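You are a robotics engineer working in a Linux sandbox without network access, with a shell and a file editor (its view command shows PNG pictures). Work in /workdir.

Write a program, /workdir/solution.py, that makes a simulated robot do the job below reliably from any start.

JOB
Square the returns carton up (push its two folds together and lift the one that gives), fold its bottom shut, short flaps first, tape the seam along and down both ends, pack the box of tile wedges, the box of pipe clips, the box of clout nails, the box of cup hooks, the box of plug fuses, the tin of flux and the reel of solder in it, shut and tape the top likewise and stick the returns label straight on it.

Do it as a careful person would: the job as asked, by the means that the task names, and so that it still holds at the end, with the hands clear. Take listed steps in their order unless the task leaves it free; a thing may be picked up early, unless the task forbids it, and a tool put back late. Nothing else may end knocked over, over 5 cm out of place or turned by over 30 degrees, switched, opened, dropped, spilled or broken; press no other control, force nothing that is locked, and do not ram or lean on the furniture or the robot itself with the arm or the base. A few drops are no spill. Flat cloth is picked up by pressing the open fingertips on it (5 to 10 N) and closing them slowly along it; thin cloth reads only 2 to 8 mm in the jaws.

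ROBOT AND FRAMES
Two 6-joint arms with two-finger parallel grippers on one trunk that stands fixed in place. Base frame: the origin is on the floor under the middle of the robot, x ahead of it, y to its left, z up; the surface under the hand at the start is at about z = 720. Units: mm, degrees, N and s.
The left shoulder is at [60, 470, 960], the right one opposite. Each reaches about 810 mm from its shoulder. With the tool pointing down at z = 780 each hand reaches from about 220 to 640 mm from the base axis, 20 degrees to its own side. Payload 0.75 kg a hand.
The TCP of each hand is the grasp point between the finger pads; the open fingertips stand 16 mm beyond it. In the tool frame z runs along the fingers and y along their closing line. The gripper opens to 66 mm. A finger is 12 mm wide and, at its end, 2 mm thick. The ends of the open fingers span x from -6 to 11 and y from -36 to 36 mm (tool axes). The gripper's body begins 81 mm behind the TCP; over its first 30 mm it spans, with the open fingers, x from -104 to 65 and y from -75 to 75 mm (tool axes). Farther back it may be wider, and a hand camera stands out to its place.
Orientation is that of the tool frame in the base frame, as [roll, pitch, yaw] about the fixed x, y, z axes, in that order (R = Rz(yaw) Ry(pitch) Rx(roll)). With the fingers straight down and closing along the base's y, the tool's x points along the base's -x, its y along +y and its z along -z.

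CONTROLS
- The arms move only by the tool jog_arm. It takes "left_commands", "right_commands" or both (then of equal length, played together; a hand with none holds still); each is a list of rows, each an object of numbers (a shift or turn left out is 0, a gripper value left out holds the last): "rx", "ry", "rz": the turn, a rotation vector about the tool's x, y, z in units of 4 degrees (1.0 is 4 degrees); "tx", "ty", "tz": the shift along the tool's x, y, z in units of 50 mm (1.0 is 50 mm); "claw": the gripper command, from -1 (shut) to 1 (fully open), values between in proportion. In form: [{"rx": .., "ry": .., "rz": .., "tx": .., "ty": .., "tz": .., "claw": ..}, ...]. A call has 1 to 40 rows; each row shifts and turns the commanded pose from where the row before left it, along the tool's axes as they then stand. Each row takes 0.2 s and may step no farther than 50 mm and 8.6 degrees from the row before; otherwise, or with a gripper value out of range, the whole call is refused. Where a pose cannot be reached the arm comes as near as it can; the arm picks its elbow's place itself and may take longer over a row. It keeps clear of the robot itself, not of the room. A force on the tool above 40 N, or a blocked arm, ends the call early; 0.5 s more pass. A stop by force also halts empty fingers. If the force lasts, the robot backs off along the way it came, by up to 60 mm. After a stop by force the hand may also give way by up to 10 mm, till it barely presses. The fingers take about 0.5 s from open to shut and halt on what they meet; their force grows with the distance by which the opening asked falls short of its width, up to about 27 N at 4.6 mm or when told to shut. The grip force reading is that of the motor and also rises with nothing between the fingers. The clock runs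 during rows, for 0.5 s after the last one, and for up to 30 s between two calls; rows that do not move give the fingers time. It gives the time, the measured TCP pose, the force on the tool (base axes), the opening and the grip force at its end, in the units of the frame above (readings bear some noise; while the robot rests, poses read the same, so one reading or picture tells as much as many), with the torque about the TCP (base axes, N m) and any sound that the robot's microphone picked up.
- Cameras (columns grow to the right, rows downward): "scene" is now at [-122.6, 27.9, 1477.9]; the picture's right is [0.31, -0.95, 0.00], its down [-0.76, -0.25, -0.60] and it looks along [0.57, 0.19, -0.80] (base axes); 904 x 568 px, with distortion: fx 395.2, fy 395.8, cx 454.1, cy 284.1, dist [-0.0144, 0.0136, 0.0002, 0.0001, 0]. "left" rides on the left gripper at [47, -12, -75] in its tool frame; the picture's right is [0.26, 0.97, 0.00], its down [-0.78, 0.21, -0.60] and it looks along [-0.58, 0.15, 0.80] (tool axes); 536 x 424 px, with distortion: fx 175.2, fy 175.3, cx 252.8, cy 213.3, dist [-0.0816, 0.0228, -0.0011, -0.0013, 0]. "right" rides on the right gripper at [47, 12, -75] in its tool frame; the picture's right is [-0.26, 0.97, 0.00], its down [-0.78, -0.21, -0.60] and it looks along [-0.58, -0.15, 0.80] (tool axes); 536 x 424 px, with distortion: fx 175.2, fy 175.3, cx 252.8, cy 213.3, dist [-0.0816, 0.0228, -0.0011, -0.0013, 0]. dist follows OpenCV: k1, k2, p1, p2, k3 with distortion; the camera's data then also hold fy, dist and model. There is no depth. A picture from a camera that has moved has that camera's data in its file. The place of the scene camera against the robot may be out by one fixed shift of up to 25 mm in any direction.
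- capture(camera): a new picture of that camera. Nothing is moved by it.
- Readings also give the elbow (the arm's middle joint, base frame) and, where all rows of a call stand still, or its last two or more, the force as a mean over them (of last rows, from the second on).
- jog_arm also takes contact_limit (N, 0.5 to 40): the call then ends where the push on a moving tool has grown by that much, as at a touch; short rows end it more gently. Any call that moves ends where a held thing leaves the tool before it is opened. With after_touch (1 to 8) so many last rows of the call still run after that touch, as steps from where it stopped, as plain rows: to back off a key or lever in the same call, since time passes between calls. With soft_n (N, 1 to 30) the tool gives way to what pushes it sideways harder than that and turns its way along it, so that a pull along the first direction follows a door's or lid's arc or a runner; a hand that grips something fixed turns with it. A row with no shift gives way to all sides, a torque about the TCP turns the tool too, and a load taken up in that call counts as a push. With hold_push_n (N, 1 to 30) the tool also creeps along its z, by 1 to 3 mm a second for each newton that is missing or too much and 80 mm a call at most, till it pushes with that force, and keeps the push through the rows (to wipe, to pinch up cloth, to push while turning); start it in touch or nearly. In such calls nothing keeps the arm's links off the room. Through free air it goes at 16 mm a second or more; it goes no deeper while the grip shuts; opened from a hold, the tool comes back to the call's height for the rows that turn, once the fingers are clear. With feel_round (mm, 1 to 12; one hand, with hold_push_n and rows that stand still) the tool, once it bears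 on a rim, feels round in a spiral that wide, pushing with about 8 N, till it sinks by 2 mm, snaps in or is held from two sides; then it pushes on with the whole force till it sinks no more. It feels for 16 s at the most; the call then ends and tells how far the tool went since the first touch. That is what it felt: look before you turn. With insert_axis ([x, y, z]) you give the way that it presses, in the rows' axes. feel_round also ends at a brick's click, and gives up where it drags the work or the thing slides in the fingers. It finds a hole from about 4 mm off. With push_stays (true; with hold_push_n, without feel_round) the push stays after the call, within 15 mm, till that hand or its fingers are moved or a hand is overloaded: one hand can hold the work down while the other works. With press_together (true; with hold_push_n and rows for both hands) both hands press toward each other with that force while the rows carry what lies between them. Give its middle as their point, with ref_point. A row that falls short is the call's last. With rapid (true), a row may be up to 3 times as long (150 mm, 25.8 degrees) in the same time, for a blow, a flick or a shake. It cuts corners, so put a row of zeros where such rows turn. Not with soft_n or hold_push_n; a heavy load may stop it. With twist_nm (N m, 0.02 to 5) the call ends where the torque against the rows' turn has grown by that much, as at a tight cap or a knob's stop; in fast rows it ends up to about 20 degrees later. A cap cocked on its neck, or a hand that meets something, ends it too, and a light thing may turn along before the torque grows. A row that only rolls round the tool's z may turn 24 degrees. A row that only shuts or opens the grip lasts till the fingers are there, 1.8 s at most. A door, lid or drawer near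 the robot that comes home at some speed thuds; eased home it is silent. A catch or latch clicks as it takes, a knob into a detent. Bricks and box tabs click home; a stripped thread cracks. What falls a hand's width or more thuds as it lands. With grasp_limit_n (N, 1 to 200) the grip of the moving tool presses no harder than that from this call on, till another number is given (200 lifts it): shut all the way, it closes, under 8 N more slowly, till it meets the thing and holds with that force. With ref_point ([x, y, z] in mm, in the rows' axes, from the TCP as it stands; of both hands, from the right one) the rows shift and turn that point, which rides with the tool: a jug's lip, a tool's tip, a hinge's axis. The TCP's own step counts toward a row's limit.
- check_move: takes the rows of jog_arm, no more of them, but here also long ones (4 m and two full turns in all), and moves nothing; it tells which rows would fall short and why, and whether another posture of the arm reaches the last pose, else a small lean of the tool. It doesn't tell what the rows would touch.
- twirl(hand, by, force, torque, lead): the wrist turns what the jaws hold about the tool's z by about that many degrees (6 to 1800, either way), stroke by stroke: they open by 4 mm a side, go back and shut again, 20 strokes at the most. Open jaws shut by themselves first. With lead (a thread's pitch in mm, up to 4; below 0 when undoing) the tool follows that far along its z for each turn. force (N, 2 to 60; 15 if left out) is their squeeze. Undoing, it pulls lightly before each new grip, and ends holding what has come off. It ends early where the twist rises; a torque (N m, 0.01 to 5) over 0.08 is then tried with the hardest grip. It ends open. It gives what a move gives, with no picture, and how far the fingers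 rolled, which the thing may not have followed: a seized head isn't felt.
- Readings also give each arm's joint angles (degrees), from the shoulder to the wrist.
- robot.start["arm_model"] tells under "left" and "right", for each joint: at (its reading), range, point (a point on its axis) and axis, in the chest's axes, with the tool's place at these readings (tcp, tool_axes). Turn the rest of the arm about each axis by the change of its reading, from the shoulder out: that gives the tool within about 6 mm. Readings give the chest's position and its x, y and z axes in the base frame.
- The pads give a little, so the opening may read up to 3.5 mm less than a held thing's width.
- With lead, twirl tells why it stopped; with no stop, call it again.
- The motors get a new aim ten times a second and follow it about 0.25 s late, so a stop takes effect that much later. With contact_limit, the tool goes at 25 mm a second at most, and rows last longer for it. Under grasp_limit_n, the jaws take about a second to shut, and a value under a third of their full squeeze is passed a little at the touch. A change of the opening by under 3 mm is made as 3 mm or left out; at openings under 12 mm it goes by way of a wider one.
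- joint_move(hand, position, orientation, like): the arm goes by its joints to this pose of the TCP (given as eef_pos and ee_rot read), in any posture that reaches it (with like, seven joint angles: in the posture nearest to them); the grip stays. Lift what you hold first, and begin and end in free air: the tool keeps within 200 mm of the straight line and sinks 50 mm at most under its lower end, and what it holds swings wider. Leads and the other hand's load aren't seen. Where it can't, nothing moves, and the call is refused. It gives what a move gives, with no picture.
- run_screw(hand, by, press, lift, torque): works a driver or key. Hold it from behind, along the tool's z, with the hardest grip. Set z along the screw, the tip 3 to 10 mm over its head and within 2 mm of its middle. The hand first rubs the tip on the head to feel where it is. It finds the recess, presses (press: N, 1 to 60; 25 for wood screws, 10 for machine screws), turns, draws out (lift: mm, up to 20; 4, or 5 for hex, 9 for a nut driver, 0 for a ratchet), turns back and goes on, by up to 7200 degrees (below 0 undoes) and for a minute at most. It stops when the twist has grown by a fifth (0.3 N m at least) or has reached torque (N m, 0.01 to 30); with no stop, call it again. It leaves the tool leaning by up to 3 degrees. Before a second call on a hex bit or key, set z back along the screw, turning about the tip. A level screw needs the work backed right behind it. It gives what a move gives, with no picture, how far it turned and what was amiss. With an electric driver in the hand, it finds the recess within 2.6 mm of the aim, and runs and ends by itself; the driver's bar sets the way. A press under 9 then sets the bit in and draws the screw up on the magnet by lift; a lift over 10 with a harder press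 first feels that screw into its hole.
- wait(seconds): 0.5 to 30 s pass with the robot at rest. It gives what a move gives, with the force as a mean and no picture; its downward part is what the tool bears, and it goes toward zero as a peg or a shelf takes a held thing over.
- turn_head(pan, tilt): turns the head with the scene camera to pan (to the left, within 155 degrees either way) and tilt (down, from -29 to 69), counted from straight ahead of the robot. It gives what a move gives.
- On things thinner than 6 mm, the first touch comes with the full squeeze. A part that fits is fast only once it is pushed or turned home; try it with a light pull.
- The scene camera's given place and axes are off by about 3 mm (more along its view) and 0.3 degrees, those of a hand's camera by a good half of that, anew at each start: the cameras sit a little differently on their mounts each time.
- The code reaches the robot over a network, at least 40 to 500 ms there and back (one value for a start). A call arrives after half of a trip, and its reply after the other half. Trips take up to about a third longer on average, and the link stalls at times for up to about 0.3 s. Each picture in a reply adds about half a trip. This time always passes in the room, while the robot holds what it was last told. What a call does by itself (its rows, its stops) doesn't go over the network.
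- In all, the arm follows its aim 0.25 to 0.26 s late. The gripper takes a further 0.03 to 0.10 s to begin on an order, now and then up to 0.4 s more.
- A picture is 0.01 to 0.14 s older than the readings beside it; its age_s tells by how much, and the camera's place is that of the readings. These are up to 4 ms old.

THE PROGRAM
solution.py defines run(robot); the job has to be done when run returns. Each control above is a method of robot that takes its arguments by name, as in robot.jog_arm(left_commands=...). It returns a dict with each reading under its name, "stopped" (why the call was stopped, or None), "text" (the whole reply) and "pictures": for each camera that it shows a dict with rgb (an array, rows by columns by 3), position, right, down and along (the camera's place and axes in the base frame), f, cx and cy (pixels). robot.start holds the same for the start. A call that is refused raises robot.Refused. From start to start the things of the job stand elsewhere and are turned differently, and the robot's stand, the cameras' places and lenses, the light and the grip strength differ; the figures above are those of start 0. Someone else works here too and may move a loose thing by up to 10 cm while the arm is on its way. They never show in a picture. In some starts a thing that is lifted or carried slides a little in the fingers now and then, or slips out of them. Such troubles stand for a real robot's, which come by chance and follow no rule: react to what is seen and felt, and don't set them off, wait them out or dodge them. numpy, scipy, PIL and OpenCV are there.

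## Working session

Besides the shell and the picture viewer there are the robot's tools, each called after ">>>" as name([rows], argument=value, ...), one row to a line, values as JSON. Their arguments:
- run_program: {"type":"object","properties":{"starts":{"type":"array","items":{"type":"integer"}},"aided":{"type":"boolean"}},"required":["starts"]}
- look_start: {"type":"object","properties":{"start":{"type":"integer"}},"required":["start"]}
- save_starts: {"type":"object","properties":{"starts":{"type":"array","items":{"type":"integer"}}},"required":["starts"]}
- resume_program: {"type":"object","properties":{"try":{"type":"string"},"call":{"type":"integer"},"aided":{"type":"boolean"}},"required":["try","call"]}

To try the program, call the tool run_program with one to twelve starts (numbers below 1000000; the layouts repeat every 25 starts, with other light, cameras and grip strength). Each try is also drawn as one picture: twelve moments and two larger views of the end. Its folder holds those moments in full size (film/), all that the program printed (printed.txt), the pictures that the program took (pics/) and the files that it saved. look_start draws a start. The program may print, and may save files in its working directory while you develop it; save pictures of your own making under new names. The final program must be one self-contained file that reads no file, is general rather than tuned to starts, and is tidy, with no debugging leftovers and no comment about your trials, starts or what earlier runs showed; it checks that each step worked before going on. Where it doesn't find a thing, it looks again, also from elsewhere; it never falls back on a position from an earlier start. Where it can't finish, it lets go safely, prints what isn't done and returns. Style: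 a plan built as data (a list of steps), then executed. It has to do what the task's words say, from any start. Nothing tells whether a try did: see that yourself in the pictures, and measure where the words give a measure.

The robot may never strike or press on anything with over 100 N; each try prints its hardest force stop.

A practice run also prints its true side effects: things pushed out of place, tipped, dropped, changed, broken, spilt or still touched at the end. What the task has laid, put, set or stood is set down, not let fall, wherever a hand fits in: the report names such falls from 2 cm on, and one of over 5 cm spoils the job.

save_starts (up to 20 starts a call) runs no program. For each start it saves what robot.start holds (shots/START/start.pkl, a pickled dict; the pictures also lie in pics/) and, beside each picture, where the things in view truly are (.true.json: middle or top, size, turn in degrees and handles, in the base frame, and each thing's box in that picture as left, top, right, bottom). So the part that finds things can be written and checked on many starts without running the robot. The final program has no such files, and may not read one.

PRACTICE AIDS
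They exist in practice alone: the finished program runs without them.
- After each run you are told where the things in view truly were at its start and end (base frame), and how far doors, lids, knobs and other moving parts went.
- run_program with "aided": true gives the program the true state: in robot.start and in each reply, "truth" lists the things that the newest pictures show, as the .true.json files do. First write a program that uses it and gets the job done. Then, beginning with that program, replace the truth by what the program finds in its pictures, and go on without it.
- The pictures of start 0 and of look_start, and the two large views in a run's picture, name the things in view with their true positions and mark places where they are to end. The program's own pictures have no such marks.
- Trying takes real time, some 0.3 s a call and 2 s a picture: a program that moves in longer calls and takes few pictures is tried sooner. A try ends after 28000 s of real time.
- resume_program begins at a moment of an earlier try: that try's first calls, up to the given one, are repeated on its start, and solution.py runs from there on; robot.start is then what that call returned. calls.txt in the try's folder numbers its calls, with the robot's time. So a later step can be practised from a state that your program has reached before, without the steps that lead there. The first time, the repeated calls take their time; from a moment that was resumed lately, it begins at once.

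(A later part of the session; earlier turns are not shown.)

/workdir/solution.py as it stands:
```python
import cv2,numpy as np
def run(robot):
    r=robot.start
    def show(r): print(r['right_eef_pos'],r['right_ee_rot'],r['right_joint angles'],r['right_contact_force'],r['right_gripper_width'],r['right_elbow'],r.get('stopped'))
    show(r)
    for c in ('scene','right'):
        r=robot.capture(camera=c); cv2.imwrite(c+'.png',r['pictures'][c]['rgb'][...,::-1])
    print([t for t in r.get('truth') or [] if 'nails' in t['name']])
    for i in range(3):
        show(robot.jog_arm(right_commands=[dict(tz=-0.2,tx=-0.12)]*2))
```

View /workdir/w/m.jpg

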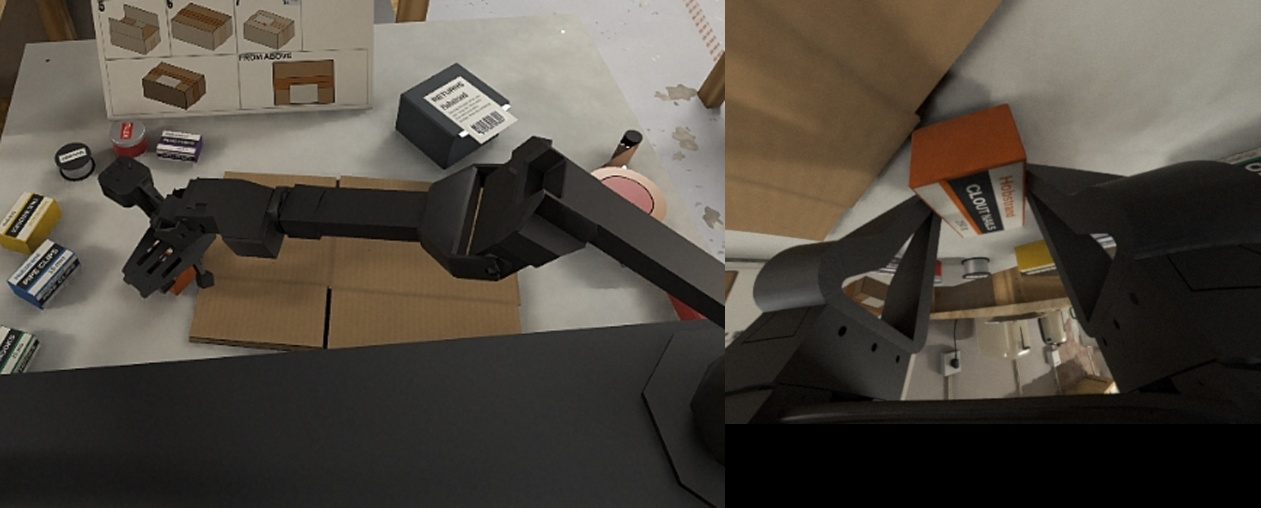

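```bash
cd /workdir; ls; wc -l src/*.py; cat w/b.sh
```

```text
old
pics
runs
shots
solution.py
src
start0
w
x
   208 src/a_geom.py
   253 src/b_motion.py
   198 src/c_sight.py
   270 src/d_space.py
    95 src/dev.py
    58 src/e_carton.py
    88 src/f_looks.py
   196 src/g_eyes.py
   265 src/h_bench.py
   316 src/i_wares.py
   277 src/j_tube.py
   249 src/k_flaps.py
   196 src/l_tape.py
   110 src/m_label.py
    96 src/z_plan.py
  2875 total
#!/bin/bash
# b.sh LAST ONCE [RUNDIR STEP] : build a dev solution.py (stop after step LAST; ONCE=max tries or 0; resume at STEP)
cd /workdir
python3 - "$@" <<'Q'
import sys,pickle,base64,glob,os
a=b=''
if len(sys.argv)>3:
    d=sorted(glob.glob(f'runs/{sys.argv[3]}*'))[-1]; n,a,b=pickle.load(open(f'{d}/state{int(sys.argv[4]):02d}.pk','rb')); a,b=(base64.b64encode(x).decode() for x in(a,b)); print('resume',d[5:],'call',n)
src=''.join(open(f).read() for f in sorted(glob.glob('src/[a-z]_*.py')))+f'\nLAST,ONCE={sys.argv[1]},{sys.argv[2]}\nRESUME={a!r}\nRESUME0={b!r}\n'+open('src/dev.py').read()+(open(os.environ['EXP']).read() if os.environ.get('EXP') else '')
compile(src,'solution.py','exec'); open('solution.py','w').write(src)
Q
python3 - <<'Q'
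import os,pickle,runpy
os.chdir('/workdir/w/dry'); G=runpy.run_path('/workdir/solution.py')
class R: start=pickle.load(open('/workdir/shots/7/start.pkl','rb'))
G['Dev'](R)
Q
```

```bash
cd /workdir; cat src/l_tape.py
```

```text
# ---------------------------------------------------------------- taping

def gun_grip(lean):
    """The tool in the gun's axes. Lifted, the gun sinks till its handle bears on the hand."""
    return tips_at((60, 0, 7), rot_y(-lean) @ DOWN)


ROLLER, GUN_HOLD = vec(235.3, -33.5, GUN_LIFT), gun_grip(36)
GUN_BALLS = np.array([[u, 0, 0, 17] for u in range(-50, 80, 20)]
                     + [[133 + 29 * c, 25 + 29 * s, 0, 25] for c, s in map(cos_sin, range(0, 360, 30))]
                     + [[u, v, w, 12] for u, v in ((190, -15), (205, -15), (235, -33)) for w in (-17, 0, 17)], float)
GUN_LOAD = Load(np.column_stack([GUN_HOLD.local(GUN_BALLS[:, :3] + GUN_LIFT * Z), GUN_BALLS[:, 3]]), 4.5,
                GUN_HOLD.local((130, 10, GUN_LIFT)), GUN_HOLD.local(ROLLER), GUN_HOLD.R.T @ Z)
# The knots of the tape's way at which the roller meets the far wall, holds the flaps, leaves the top and meets the near wall.
ON_FAR_WALL, HOLDING, OFF_TOP, ON_NEAR_WALL = 2, 14, 31, 36


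def roller_station(carton, blocks, x, z, slopes, push=(0, 0), like=None, sway=(0,)):
    """The gun with its roller on the seam's line, z above the top, and its nose down by one of some slopes."""
    slopes, rolls, yaws = family(slopes, sway, sway).T
    R = np.array([rot_z(yaw) @ rot_x(roll) @ rot_y(-slope) @ frame(Y, x=-X) for slope, roll, yaw in zip(slopes, rolls, yaws)])
    cost = (np.abs(rolls) + np.abs(yaws)) / 6 + (np.abs(slopes - like) / 20 if like else 0)
    return Station(carton.pose @ Pose(vec(x, 0, carton.top + z) - R @ ROLLER, R) @ GUN_HOLD, SHUT,
                   carton.pose.R @ vec(push[0], 0, push[1]), blocks, [carton.body()], cost)


def tape_stations(carton, blocks):
    """Up the far wall, along the top, down the near wall, and there the blade tipped into the tape."""
    at, steep, flat = partial(roller_station, carton, blocks), range(80, 96, 5), range(14, 59, 4)
    start, end = (46, 56) if carton.top == BOTTOM_UP else (43, 48)
    way = [at(-136 - gap, -start, steep, (force, 0), 88) for gap, force in ((25, 0), (8, 0), (0, 6))]
    way += [at(-136, -down, steep, (6, 0), 85) for down in (30, 15, 5)]
    way += [at(-124 - 12 * c, 12 * s, range(70, 91, 5), (3, -2 * s), 80) for c, s in map(cos_sin, (0, 30, 60, 90))]
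    way += [at(x, 12, range(22, 86, 4), (1.5, -min(9, (x + 132) / 4.5)), 55, range(-8, 9, 4)) for x in range(-114, 127, 12)]
    way += [at(x, z, flat, push, like) for x, z, push, like in (
        (136, 12, (2, -4), 50), (148, 10, (3, -1), 40), (150, 3, (2, -1), 30), (150, -5, (2, -2), 16), (140, -12, (0, -2), 16),
        (137, -16, (-7, -2), 16), (137, -32, (-7, -2), 16), (137, -end, (-7, -2), 16), (137, -end, (-7, -2), 26),
        (137, -end, (-7, -2), 34))]
    for slope in (42, 50, 56, 61):
        c, s = cos_sin(slope)
        way.append(at(125 + max(12, 24.5 * s - 11 * c), -end, (slope,), (-5, 0)))
    return way + [at(x, z, (58,)) for x, z in ((145, -end), (178, -end), (180, 40))]


def straddle_stations(carton, blocks):
    """The open left jaws press both long flaps shut, far enough from the near end to keep the carton from tipping."""
    leans, yaws, rolls = family(range(30, 61, 10), range(-30, 1, 10), (0, 180)).T
    R = carton.pose.R @ np.array([rot_z(yaw) @ rot_y(lean) @ DOWN @ rot_z(roll) for lean, yaw, roll in zip(leans, yaws, rolls)])
    return [Station(tips_at(carton.pose @ (62, 0, carton.top + up), R), OPEN, -force * Z, blocks, carton.walls(), np.abs(yaws) / 60)
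            for up, force in ((80, 0), (44, 2), (20, 14), (3, 14))]


def steady_stations(carton, blocks):
    """The shut left fingertips hold the carton down beside the seam."""
    leans, yaws, rolls = family((30, 45, 60), range(-120, -29, 30), (0, 180)).T
    R = carton.pose.R @ np.array([rot_z(yaw) @ rot_y(lean) @ DOWN @ rot_z(roll) for lean, yaw, roll in zip(leans, yaws, rolls)])
    return [Station(tips_at(carton.pose @ (-20, -68, carton.top + up), R), SHUT, -force * Z, blocks, carton.walls(),
                    np.abs(leans - 50) / 40 + np.abs(yaws + 90) / 60) for up, force in ((40, 0), (8, 0), (3, 14))]


def take_gun(bench):
    """Just above the handle the hand sees too little of the gun to place it, so it looks from farther off first."""
    gun, arm = bench.gun, bench.right
    gun.pose = bench.confirm(gun, bench.peek('right', gun.pose @ gun.middle, Z / 2))
    heights = (70, 50, 30, 15, 0)
    down = bench.plan('right', [swivelled(gun.pose @ gun_grip(34), up * Z, 50, bench.things(gun)) for up in heights])
    bench.reach_for(down)
    bench.confirm(gun, bench.capture('right'))
    bench.tread([down], 1, None, 12)
    bench.grip(right=SHUT)
    if not 16 < arm.width < 27:
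        raise Trouble('the grip has missed the tape gun')
    arm.load, arm.held = GUN_LOAD, Held(gun, bench.gun_home @ GUN_HOLD, bench.gun_home, arm.width)
    gun.pose = None
    lift = [moved('right', [Knot(knot.q)], up * (RISE - Z))[0] for knot, up in zip(down.knots, heights)]
    bench.follow(12, right=lift[::-1])


def roller_miss(bench, axis):
    """How far along an axis the roller is beyond where it should be."""
    return (bench.right.pose @ GUN_LOAD.point - bench.right.goal @ GUN_LOAD.point) @ axis


def bear(bench, knots, axis):
    """Goes on along an axis till the roller bears there as hard as the first knot asks. Returns the knots shifted by that."""
    for _ in range(3):
        miss = roller_miss(bench, axis)
        if abs(miss) < 3:
            break
        knots = moved('right', knots, 0.8 * np.clip(miss, -8, 10) * axis)
        bench.follow(5, 3, right=knots[:1])
        if miss < 0:
            break
    return knots


def start_tape(bench, run):
    """Lays the tape up the far wall and on to the top. Returns the rest of the way.

    The gun gives in the jaws, the more the weaker their grip, so the hand goes on till the tape is heard to take."""
    seam = bench.carton.pose.R[:, 0]
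    inward, shift = seam + 0.17 * Z, 0
    bench.heard = ''
    bench.tread([run], 1, ON_FAR_WALL + 1, 5, 3)
    while 'rip' not in bench.heard and shift < 110 - 2.5 * bench.right.squeeze:
        shift += 6
        bench.follow(5, 3, right=moved('right', [run.knots[ON_FAR_WALL]], shift * inward))
    shifts = [(shift + more) * inward for more in (5, 9, 12, 12)]
    shifts += [share * shifts[-1] for share in (1, 0.9, 0.7, 0.5)]
    shifts += [(shift + 12) * (ahead * seam - down * Z) for ahead, down in ((0.2, 0), (0.12, 0.08), (0.05, 0.14), (0, 0.16))]
    knots = [moved('right', [knot], by)[0] for knot, by in zip(run.knots[ON_FAR_WALL:], shifts)]
    top = moved('right', run.knots[HOLDING:OFF_TOP], shifts[-1])
    bench.follow(5, 3, right=knots + top[:1])
    if 'rip' not in bench.heard or roller_miss(bench, seam) < -12:
        raise Trouble('the tape has not come on to the top')
    return bear(bench, top, -Z) + run.knots[OFF_TOP:]


def end_tape(bench, knots):
    """Lays the tape along the top and down the near wall, and cuts it."""
    seam, wall = bench.carton.pose.R[:, 0], ON_NEAR_WALL - HOLDING
    bench.follow(6, 3, right=knots[1:wall + 1])
    knots = bear(bench, knots[wall:], -seam)
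    bench.follow(5, 3, right=knots[1:2])
    bench.follow(5, 3, right=bear(bench, knots[1:], -seam)[1:])


def tape(bench):
    carton = bench.carton
    keep_site(bench, 0 if carton.top == BOTTOM_UP else 2, bench.gun)
    blocks = bench.things(bench.gun)
    run = bench.plan('right', tape_stations(carton, blocks), turn=11, beside=[None], load=GUN_LOAD)
    first, second = (bench.swept('right', knots, GUN_LOAD) for knots in (run.knots[:HOLDING + 1], run.knots[HOLDING:]))
    press = bench.plan('left', straddle_stations(carton, blocks), beside=[None, None, None, first])
    steady = bench.plan('left', steady_stations(carton, blocks), beside=[second])
    folds = dict(carton.folds)
    bench.reach_for(press)
    bench.tread([press], 1, None, 8)
    carton.folds.update(dict.fromkeys(LONG, 90))
    try:
        take_gun(bench)
        bench.reach_for(run)
        knots = start_tape(bench, run)
    except Trouble:
        carton.folds = folds
        raise
    for way in (bench.left.goal, bench.left.goal.shifted(40 * Z),
                Way(bench.left.goal.shifted(carton.pose.R @ (55, -70, 50)), SHUT)):
        bench.move(left=way)
    bench.reach_for(steady)
    bench.tread([steady], 1, None, 8)
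    end_tape(bench, knots)
    bench.retreat(steady)
    bench.rest('left')
    put_back(bench, 'right')


def tape_cover(view, carton, points):
    """The share of some points on the seam's line at which the picture is more orange than to both sides of them."""
    def tint(offsets):
        samples = Samples(view, carton.pose @ (points[:, None] + np.array(offsets)[:, None] * Y + carton.top * Z))
        return np.median(samples.red - samples.blue, 1)

    return np.mean(tint(range(-12, 13, 4)) > np.maximum(tint(range(-66, -37, 4)), tint(range(38, 67, 4))) + 0.1)


def check_tape(bench):
    carton, view = bench.carton, bench.look()
    bench.follow_carton(view)
    if tape_cover(view, carton, family(range(-114, 115, 4), (0,), (0,))) < 0.95:
        carton.folds.update(dict.fromkeys(LONG, SPRUNG))
        raise Trouble('the tape does not cover the seam')
    near, far = (family((x,), (0,), range(-54, -7, 3)) for x in (HALF_LENGTH + 2, -HALF_LENGTH - 2))
    tape_cover(view, carton, near)
    tape_cover(bench.peek('right', carton.pose @ (-HALF_LENGTH, 0, carton.top - 30), -carton.pose.R[:, 0]), carton, far)


def gun_misplaced(bench):
    gun = bench.gun
    return norm(gun.pose @ gun.middle - bench.gun_home @ gun.middle) > 28 or gun.pose.angle_to(bench.gun_home) > 16


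def settle_gun(bench):
    """Sets the gun in its place once more if it has come to lie off it."""
    bench.find_again(bench.gun, bench.look())
    if gun_misplaced(bench):
        take_gun(bench)
        put_back(bench, 'right')


def check_gun(bench):
    bench.find_again(bench.gun, bench.look())
    if gun_misplaced(bench):
        raise Trouble('the tape gun is not back in its place')
```

```bash
cd /workdir; cat src/z_plan.py src/dev.py; cat x/probe.py; cat w/pr.sh w/lg.sh
```

```text
# ---------------------------------------------------------------- the plan

Step = namedtuple('Step', 'words act check tries', defaults=(5,))
PLAN = [
    Step('find the things', survey, check_survey, 3),
    Step('clear the working room', clear_table, check_cleared, 10),
    Step('lay the flat carton where it can open', lay_out, check_laid_out),
    Step('square the carton up', square, check_square),
    Step('stand it bottom up', stand, partial(check_site, number=0)),
    Step('fold the bottom shut', fold_bottom, check_flaps),
    Step('tape the bottom', tape, check_tape),
    Step('turn the carton over', turn_over, partial(check_site, number=1)),
    *(Step(f'pack the {row[0]}', partial(pack, number=i), partial(check_packed, number=i), 8) for i, row in enumerate(WARES)),
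    Step('slide the carton clear of the robot', partial(keep_site, number=2), partial(check_site, number=2)),
    Step('fold the top shut', fold_top, check_flaps),
    Step('tape the top', tape, check_tape),
    Step('stick the label on', stick_label, check_label),
    Step('press the label down', press_label, check_label_straight, 2),
    Step('leave the tape gun in its place', settle_gun, check_gun),
]


def back_out(bench, side):
    """Takes a hand out of touch: the gun straight up, anything else back the way it came."""
    arm = bench.arms[side]
    if arm.held and arm.width < arm.held.width - 8:
        arm.held.thing.near = arm.pose.p
        arm.load, arm.held = NO_LOAD, None
    if not arm.held and arm.load is not LABEL_LOAD and arm.opening == SHUT and arm.width > 1.5:
        bench.grip(**{side: min(arm.width + 16, OPEN)})
    apart = np.array([np.abs(q - arm.aim).sum() for q in arm.trail or [arm.aim]])
    trail = arm.trail[:1 + np.argmax(apart < apart.min() + 3)]
    if arm.load is GUN_LOAD:
        bench.move(10, right=arm.goal.shifted(max(0, 1000 - arm.goal.p[2], 40) * Z))
    elif len(trail) > 1:
        bench.follow(14, **{side: [Knot(q) for q in trail[::-1]]})


def recover(bench):
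    """Gets both hands free and empty after something has gone wrong."""
    for side in sorted(SIDES[::-1], key=lambda side: bench.arms[side].held is not None) * 3:
        with suppress(Trouble, bench.robot.Refused):
            back_out(bench, side)
            if bench.arms[side].held:
                put_back(bench, side)
            bench.rest(side)


def carry_out(bench, step):
    """Does a step and checks it, again if need be. Tells whether it worked."""
    for _ in range(step.tries):
        try:
            step.act(bench)
            step.check(bench)
            return True
        except (Trouble, bench.robot.Refused) as trouble:
            print(f'{step.words}: {trouble}')
            recover(bench)
    return False


def lower(bench, side):
    """Sets what a hand holds down on the nearest free spot of the table."""
    arm = bench.arms[side]
    thing, tool, home, width = arm.held
    for shift in sorted(family(range(-150, 151, 30), range(-150, 151, 30), (0,)), key=norm)[1:]:
        footprint = joined(*(ground(box, 5) for box in thing.blocks(home.shifted(shift))))
        inside = np.all((footprint.centres[:, :2] > bench.low) & (footprint.centres[:, :2] < bench.high))
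        if inside and gap_to_blocks(footprint, bench.obstacles()) > 0:
            arm.held = Held(thing, tool.shifted(shift), home.shifted(shift), width)
            with suppress(OutOfReach):
                return put_back(bench, side)


def give_up(bench):
    """Lets go of whatever a hand still has, low over where it came from, and takes the hands clear."""
    recover(bench)
    with suppress(Trouble, bench.robot.Refused):
        if bench.right.load is LABEL_LOAD:
            return_label(bench)
        for side, arm in bench.arms.items():
            if arm.held:
                lower(bench, side)
    recover(bench)


def run(robot):
    bench = Bench(robot)
    for number, step in enumerate(PLAN):
        if not carry_out(bench, step):
            give_up(bench)
            print('Not done:', '; '.join(later.words for later in PLAN[number:]))
            return
    print('The job is done.')

# ======== DEV ONLY
import pickle,base64,time,traceback,io,sys
I_=lambda v:','.join('%d'%round(x) for x in v)
P_=lambda P:I_([*P.p[:2],yaw_of(P)])
def getcal(s): return [s.left.zero,s.left.base,s.left.mount,s.right.zero,s.right.base,s.right.mount,s.head_shift,s.head_mount]
class PK(pickle.Pickler):
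    def persistent_id(s,o):
        if isinstance(o,type) and globals().get(o.__name__) is o and o.__module__==Pose.__module__: return o.__name__
        if isinstance(o,Thing): return 'thing:'+o.name
        if isinstance(o,Load):
            for n in('NO_LOAD','GUN_LOAD','LABEL_LOAD'):
                if o is globals()[n]: return n
class UPK(pickle.Unpickler):
    def persistent_load(s,n): return type('F',(),{'__new__':lambda *a:None}) if n=='Fit' else s.things[n[6:]] if n.startswith('thing:') else globals()[n]
class Dev(Bench):
    def __init__(s,robot):
        s.n=0; s.snd=[]; s.log=open('log.txt','w'); s.T={}; s.last=robot.start; s.tag=''; s.first=0
        if not RESUME: Bench.__init__(s,robot); return
        class R: start=None
        u=UPK(io.BytesIO(base64.b64decode(RESUME))); last=pickle.load(io.BytesIO(base64.b64decode(RESUME0))); R.start=last; Bench.__init__(s,R); s.robot=robot
        u.things={t.name:t for t in(s.gun,s.label,*s.wares)}; st=u.load()
        for h in SIDES: s.arms[h].__dict__.update(st['arms'][h].__dict__)
        for n,d in st['things'].items(): u.things[n].__dict__.update(d)
        s.__dict__.update(st['own']); s.last=last
    def keep(s,i):
        s.first=i; skip=('robot','log','arms','left','right','wares','gun','label','last','lastfit')
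        st=dict(arms=s.arms,things={t.name:{k:v for k,v in t.__dict__.items() if k in('pose','slot','last')} for t in(s.gun,s.label,*s.wares)},own={k:v for k,v in s.__dict__.items() if k not in skip})
        f=io.BytesIO(); PK(f).dump(st); pickle.dump((s.n,f.getvalue(),pickle.dumps(s.plain())),open(f'state{i:02d}.pk','wb'))
    def plain(s): return {k:v for k,v in s.last.items() if k not in('pictures','truth','arm_model')}
    def say(s,*a): print(*a,file=s.log,flush=True)
    def call(s,control,**k):
        s.n+=1
        try: r=Bench.call(s,control,**k)
        except s.robot.Refused as e: s.say('   REFUSED',control,str(e)[:200]); raise
        if 'left_eef_pos' in r: s.last=r
        s.snd+=['SHORT '+v[:6]+v[-32:] for k_,v in r.items() if 'out of reach' in k_]
        if r.get('heard'): s.snd.append('heard:'+r['heard'][:60])
        if control=='capture':
            for t in r.get('truth') or []: s.T[t['name']]=dict(t,seen=s.n)
            c=k['camera']; pickle.dump(dict(cal=getcal(s),pic=r['pictures'][c],truth=r.get('truth'),read=s.plain(),whites=dict(s.whites)),open(f'c{s.n:03d}_{c}.pkl','wb'))
            o=[]
            for n,t in s.T.items():
                if t['seen']!=s.n or c!='scene': continue
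                if n=='returns carton': o.append(f"C {I_(t['centre'])} y{t['yaw']:.0f} t{t['tilt']}")
                elif 'now' in t: o.append(''.join(w[0] for w in n.split()[2:])+f"={t['now']:.0f}")
            s.say(f'   [{s.n}{c[0]}]',*sorted(o))
        return r
    def show(s,hs):
        snd,s.snd=s.snd,[]; f=sys._getframe(2)
        while f.f_code.co_name in('play','follow','tread','move','approach','reach_for','retreat','grip'): f=f.f_back
        s.say(s.n,s.tag or f.f_code.co_name,*[f"{h[0].upper()} {I_(a.pose.p)} e {I_(a.pose.p-a.goal.p)} r{a.pose.angle_to(a.goal):.0f}{' Q'+I_(a.q-a.aim) if np.abs(a.q-a.aim).max()>8 else ''} F {I_(a.force)} w{a.width:.0f}" for h in hs for a in [s.arms[h]]],*snd); s.tag=''
    def play(s,rows,tries=3):
        try: Bench.play(s,rows,tries)
        except Trouble as e: s.say('   TROUBLE',str(e)[:150]); s.show(list(rows)); raise
        s.show(list(rows))
    def grip(s,**k): Bench.grip(s,**k); s.tag='grip'; s.show(list(k))
    def true(s,th):
        t=s.T.get('red tape gun' if th is s.gun else th.name)
        if not t or not th.pose: return ''
        P=on_table(*t['handles'][0][:2],t['yaw']) if th is s.gun else on_table(*t['centre'][:2],t['yaw']+90*(th is s.label))
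        return 'err '+I_([*(th.pose.p-P.p)[:2],wrap(yaw_of(th.pose)-yaw_of(P),1 if getattr(th,'round',0) else 180)])
    def sight(s,*a,**k): s.lastfit=Bench.sight(s,*a,**k); return s.lastfit
    def confirm(s,th,view):
        was=th.pose
        try: return Bench.confirm(s,th,view)
        finally: now,th.pose=th.pose,s.lastfit.pose; s.say('   hand sees',th.name,'q%.2f'%s.lastfit.quality,P_(was),'->',P_(s.lastfit.pose),s.true(th)); th.pose=now
    def find(s,th,views):
        ok=Bench.find(s,th,views); s.say('   find',th.name,len(views),ok and P_(th.pose)+' q%.2f'%s.lastfit.quality,s.true(th)); return ok
    def sight_carton(s,*a,**k): f=Bench.sight_carton(s,*a,**k); s.say('   carton',P_(s.carton.pose),'->',P_(f.pose),I_(f.shape),'q%.2f'%f.quality); return f
def _wrap(name,tell):
    f=globals()[name]
    def g(*a,**k): r=f(*a,**k); tell(r,*a); return r
    globals()[name]=g
B=[]
_wrap('tape_cover',lambda r,*a:B[0].say('   cover %.2f'%r))
_wrap('stuck_label',lambda r,*a:B[0].say('   label',I_([*B[0].carton.pose.local(r.pose.p)[:2],wrap(yaw_of(r.pose)-yaw_of(B[0].carton.pose),180)]),'q%.2f'%r.quality))
_wrap('calibrate',lambda r,*a:B[0].say('   calibrated',r))
_wrap('sight_tube',lambda r,b:b.say('   tube',P_(b.carton.pose),'%.0f'%b.carton.angle))
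def run(robot):
    b=Dev(robot); B[:]=[b]; globals()['print']=lambda *a,**k:(__import__('builtins').print(*a,**k),k or b.say('!!',*a))
    try:
        for i,step in list(enumerate(PLAN))[b.first:LAST+1]:
            b.keep(i); b.say(f"== {i} {step.words} n={b.n} t={b.last.get('t',0):.0f} cpu={time.process_time():.0f}")
            if ONCE: step=step._replace(tries=ONCE)
            if not carry_out(b,step): print('FAILED at',i); give_up(b); return
        b.keep(i+1); b.say(f"== end n={b.n} t={b.last.get('t',0):.0f} cpu={time.process_time():.0f}"); print('done')
    except Exception: b.say(traceback.format_exc()[-900:]); print('CRASH',traceback.format_exc()[-200:])
_wrap('feel_table',lambda r,b,p:b.say('   felt',p.side,np.round(b.arms[p.side].base,1)))
def resync(b):
    for a in b.arms.values(): a.read(b.robot.start); a.restart(); a.opening=a.width if a.width>3 else 0
    b.rest()
_take=take_gun
def take_gun(b):
    _take(b); b.capture('scene')

def probe(b,tag):
    v=b.capture('scene'); t=b.T['red tape gun']; ci=b.T.get('returns carton inside'); arm=b.right
    if t['seen']!=b.n: b.say('   PROBE',tag,'unseen'); return
    P=arm.pose@GUN_HOLD.inverse(); h=vec(*t['handles'][0]); d=unit(vec(*t['centre'])-h); d0=unit(P.R@vec(93.6,16.7,0))
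    ax=np.cross(d0,d); R=from_rotvec(np.degrees(ax))@P.R; roller=h+R@(ROLLER-GUN_LIFT*Z); c=b.carton
    C=on_table(*ci['top'][:2],yaw_of(c.pose)+wrap(ci['yaw']-yaw_of(c.pose),180)) if ci else c.pose
    L=lambda p,C=C:I_(C.local(p)-c.top*Z)
    b.say('   PROBE',tag,'true',L(roller),'model',L(P@ROLLER,c.pose),'goal',L(arm.goal@GUN_LOAD.point,c.pose),'| handle',I_(P.local(h)-GUN_LIFT*Z),'rot',I_(np.degrees(P.R.T@ax)),'| carton',I_(c.pose.local(C.p)[:2]),'F',I_(c.pose.R.T@arm.force),'w%.1f'%arm.width)
#!/bin/bash
# pr.sh RUN[:START] STEP : probes with sounds
W=220 /workdir/w/lg.sh $1 $2 | grep -E "PROBE|heard|cover|^ L |!!|TROUBLE|Error|ends" | sed -E 's/^[0-9]+ [a-z_]+ R.*w[0-9]+ heard/heard/; s/ PROBE//; s/heard://g' | awk '/^(rip|snap|thud)/{printf "   <%s>",$0; next}/^ L /{printf " %s",$0; next}{printf "\n%s",$0}' | cut -c1-${C:-190}; echo
#!/bin/bash
# lg.sh RUN[:START] [STEP]
IFS=: read a b <<< "$1"
R=$(ls -d /workdir/runs/$(printf %03d $a)_start${b:-*} | tail -1)
sed -E 's/ (bbf|btf|fbf|ftf|lbf|ltf|rbf|rtf)=-?[01]\b//g; s/ w0//g; s/ r[01] / /g; s/ t0//; s/  +/ /g; s/; the commanded pose.*//' $R/log.txt | awk -v s="$2" '/^== /{on=($2==s)} s==""||on' | grep -v "${V:-travel\|feel_t\|back_out\|grip [LR]\|^ \[[0-9]*[slr]\]$}" | cut -c1-${W:-170}
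```

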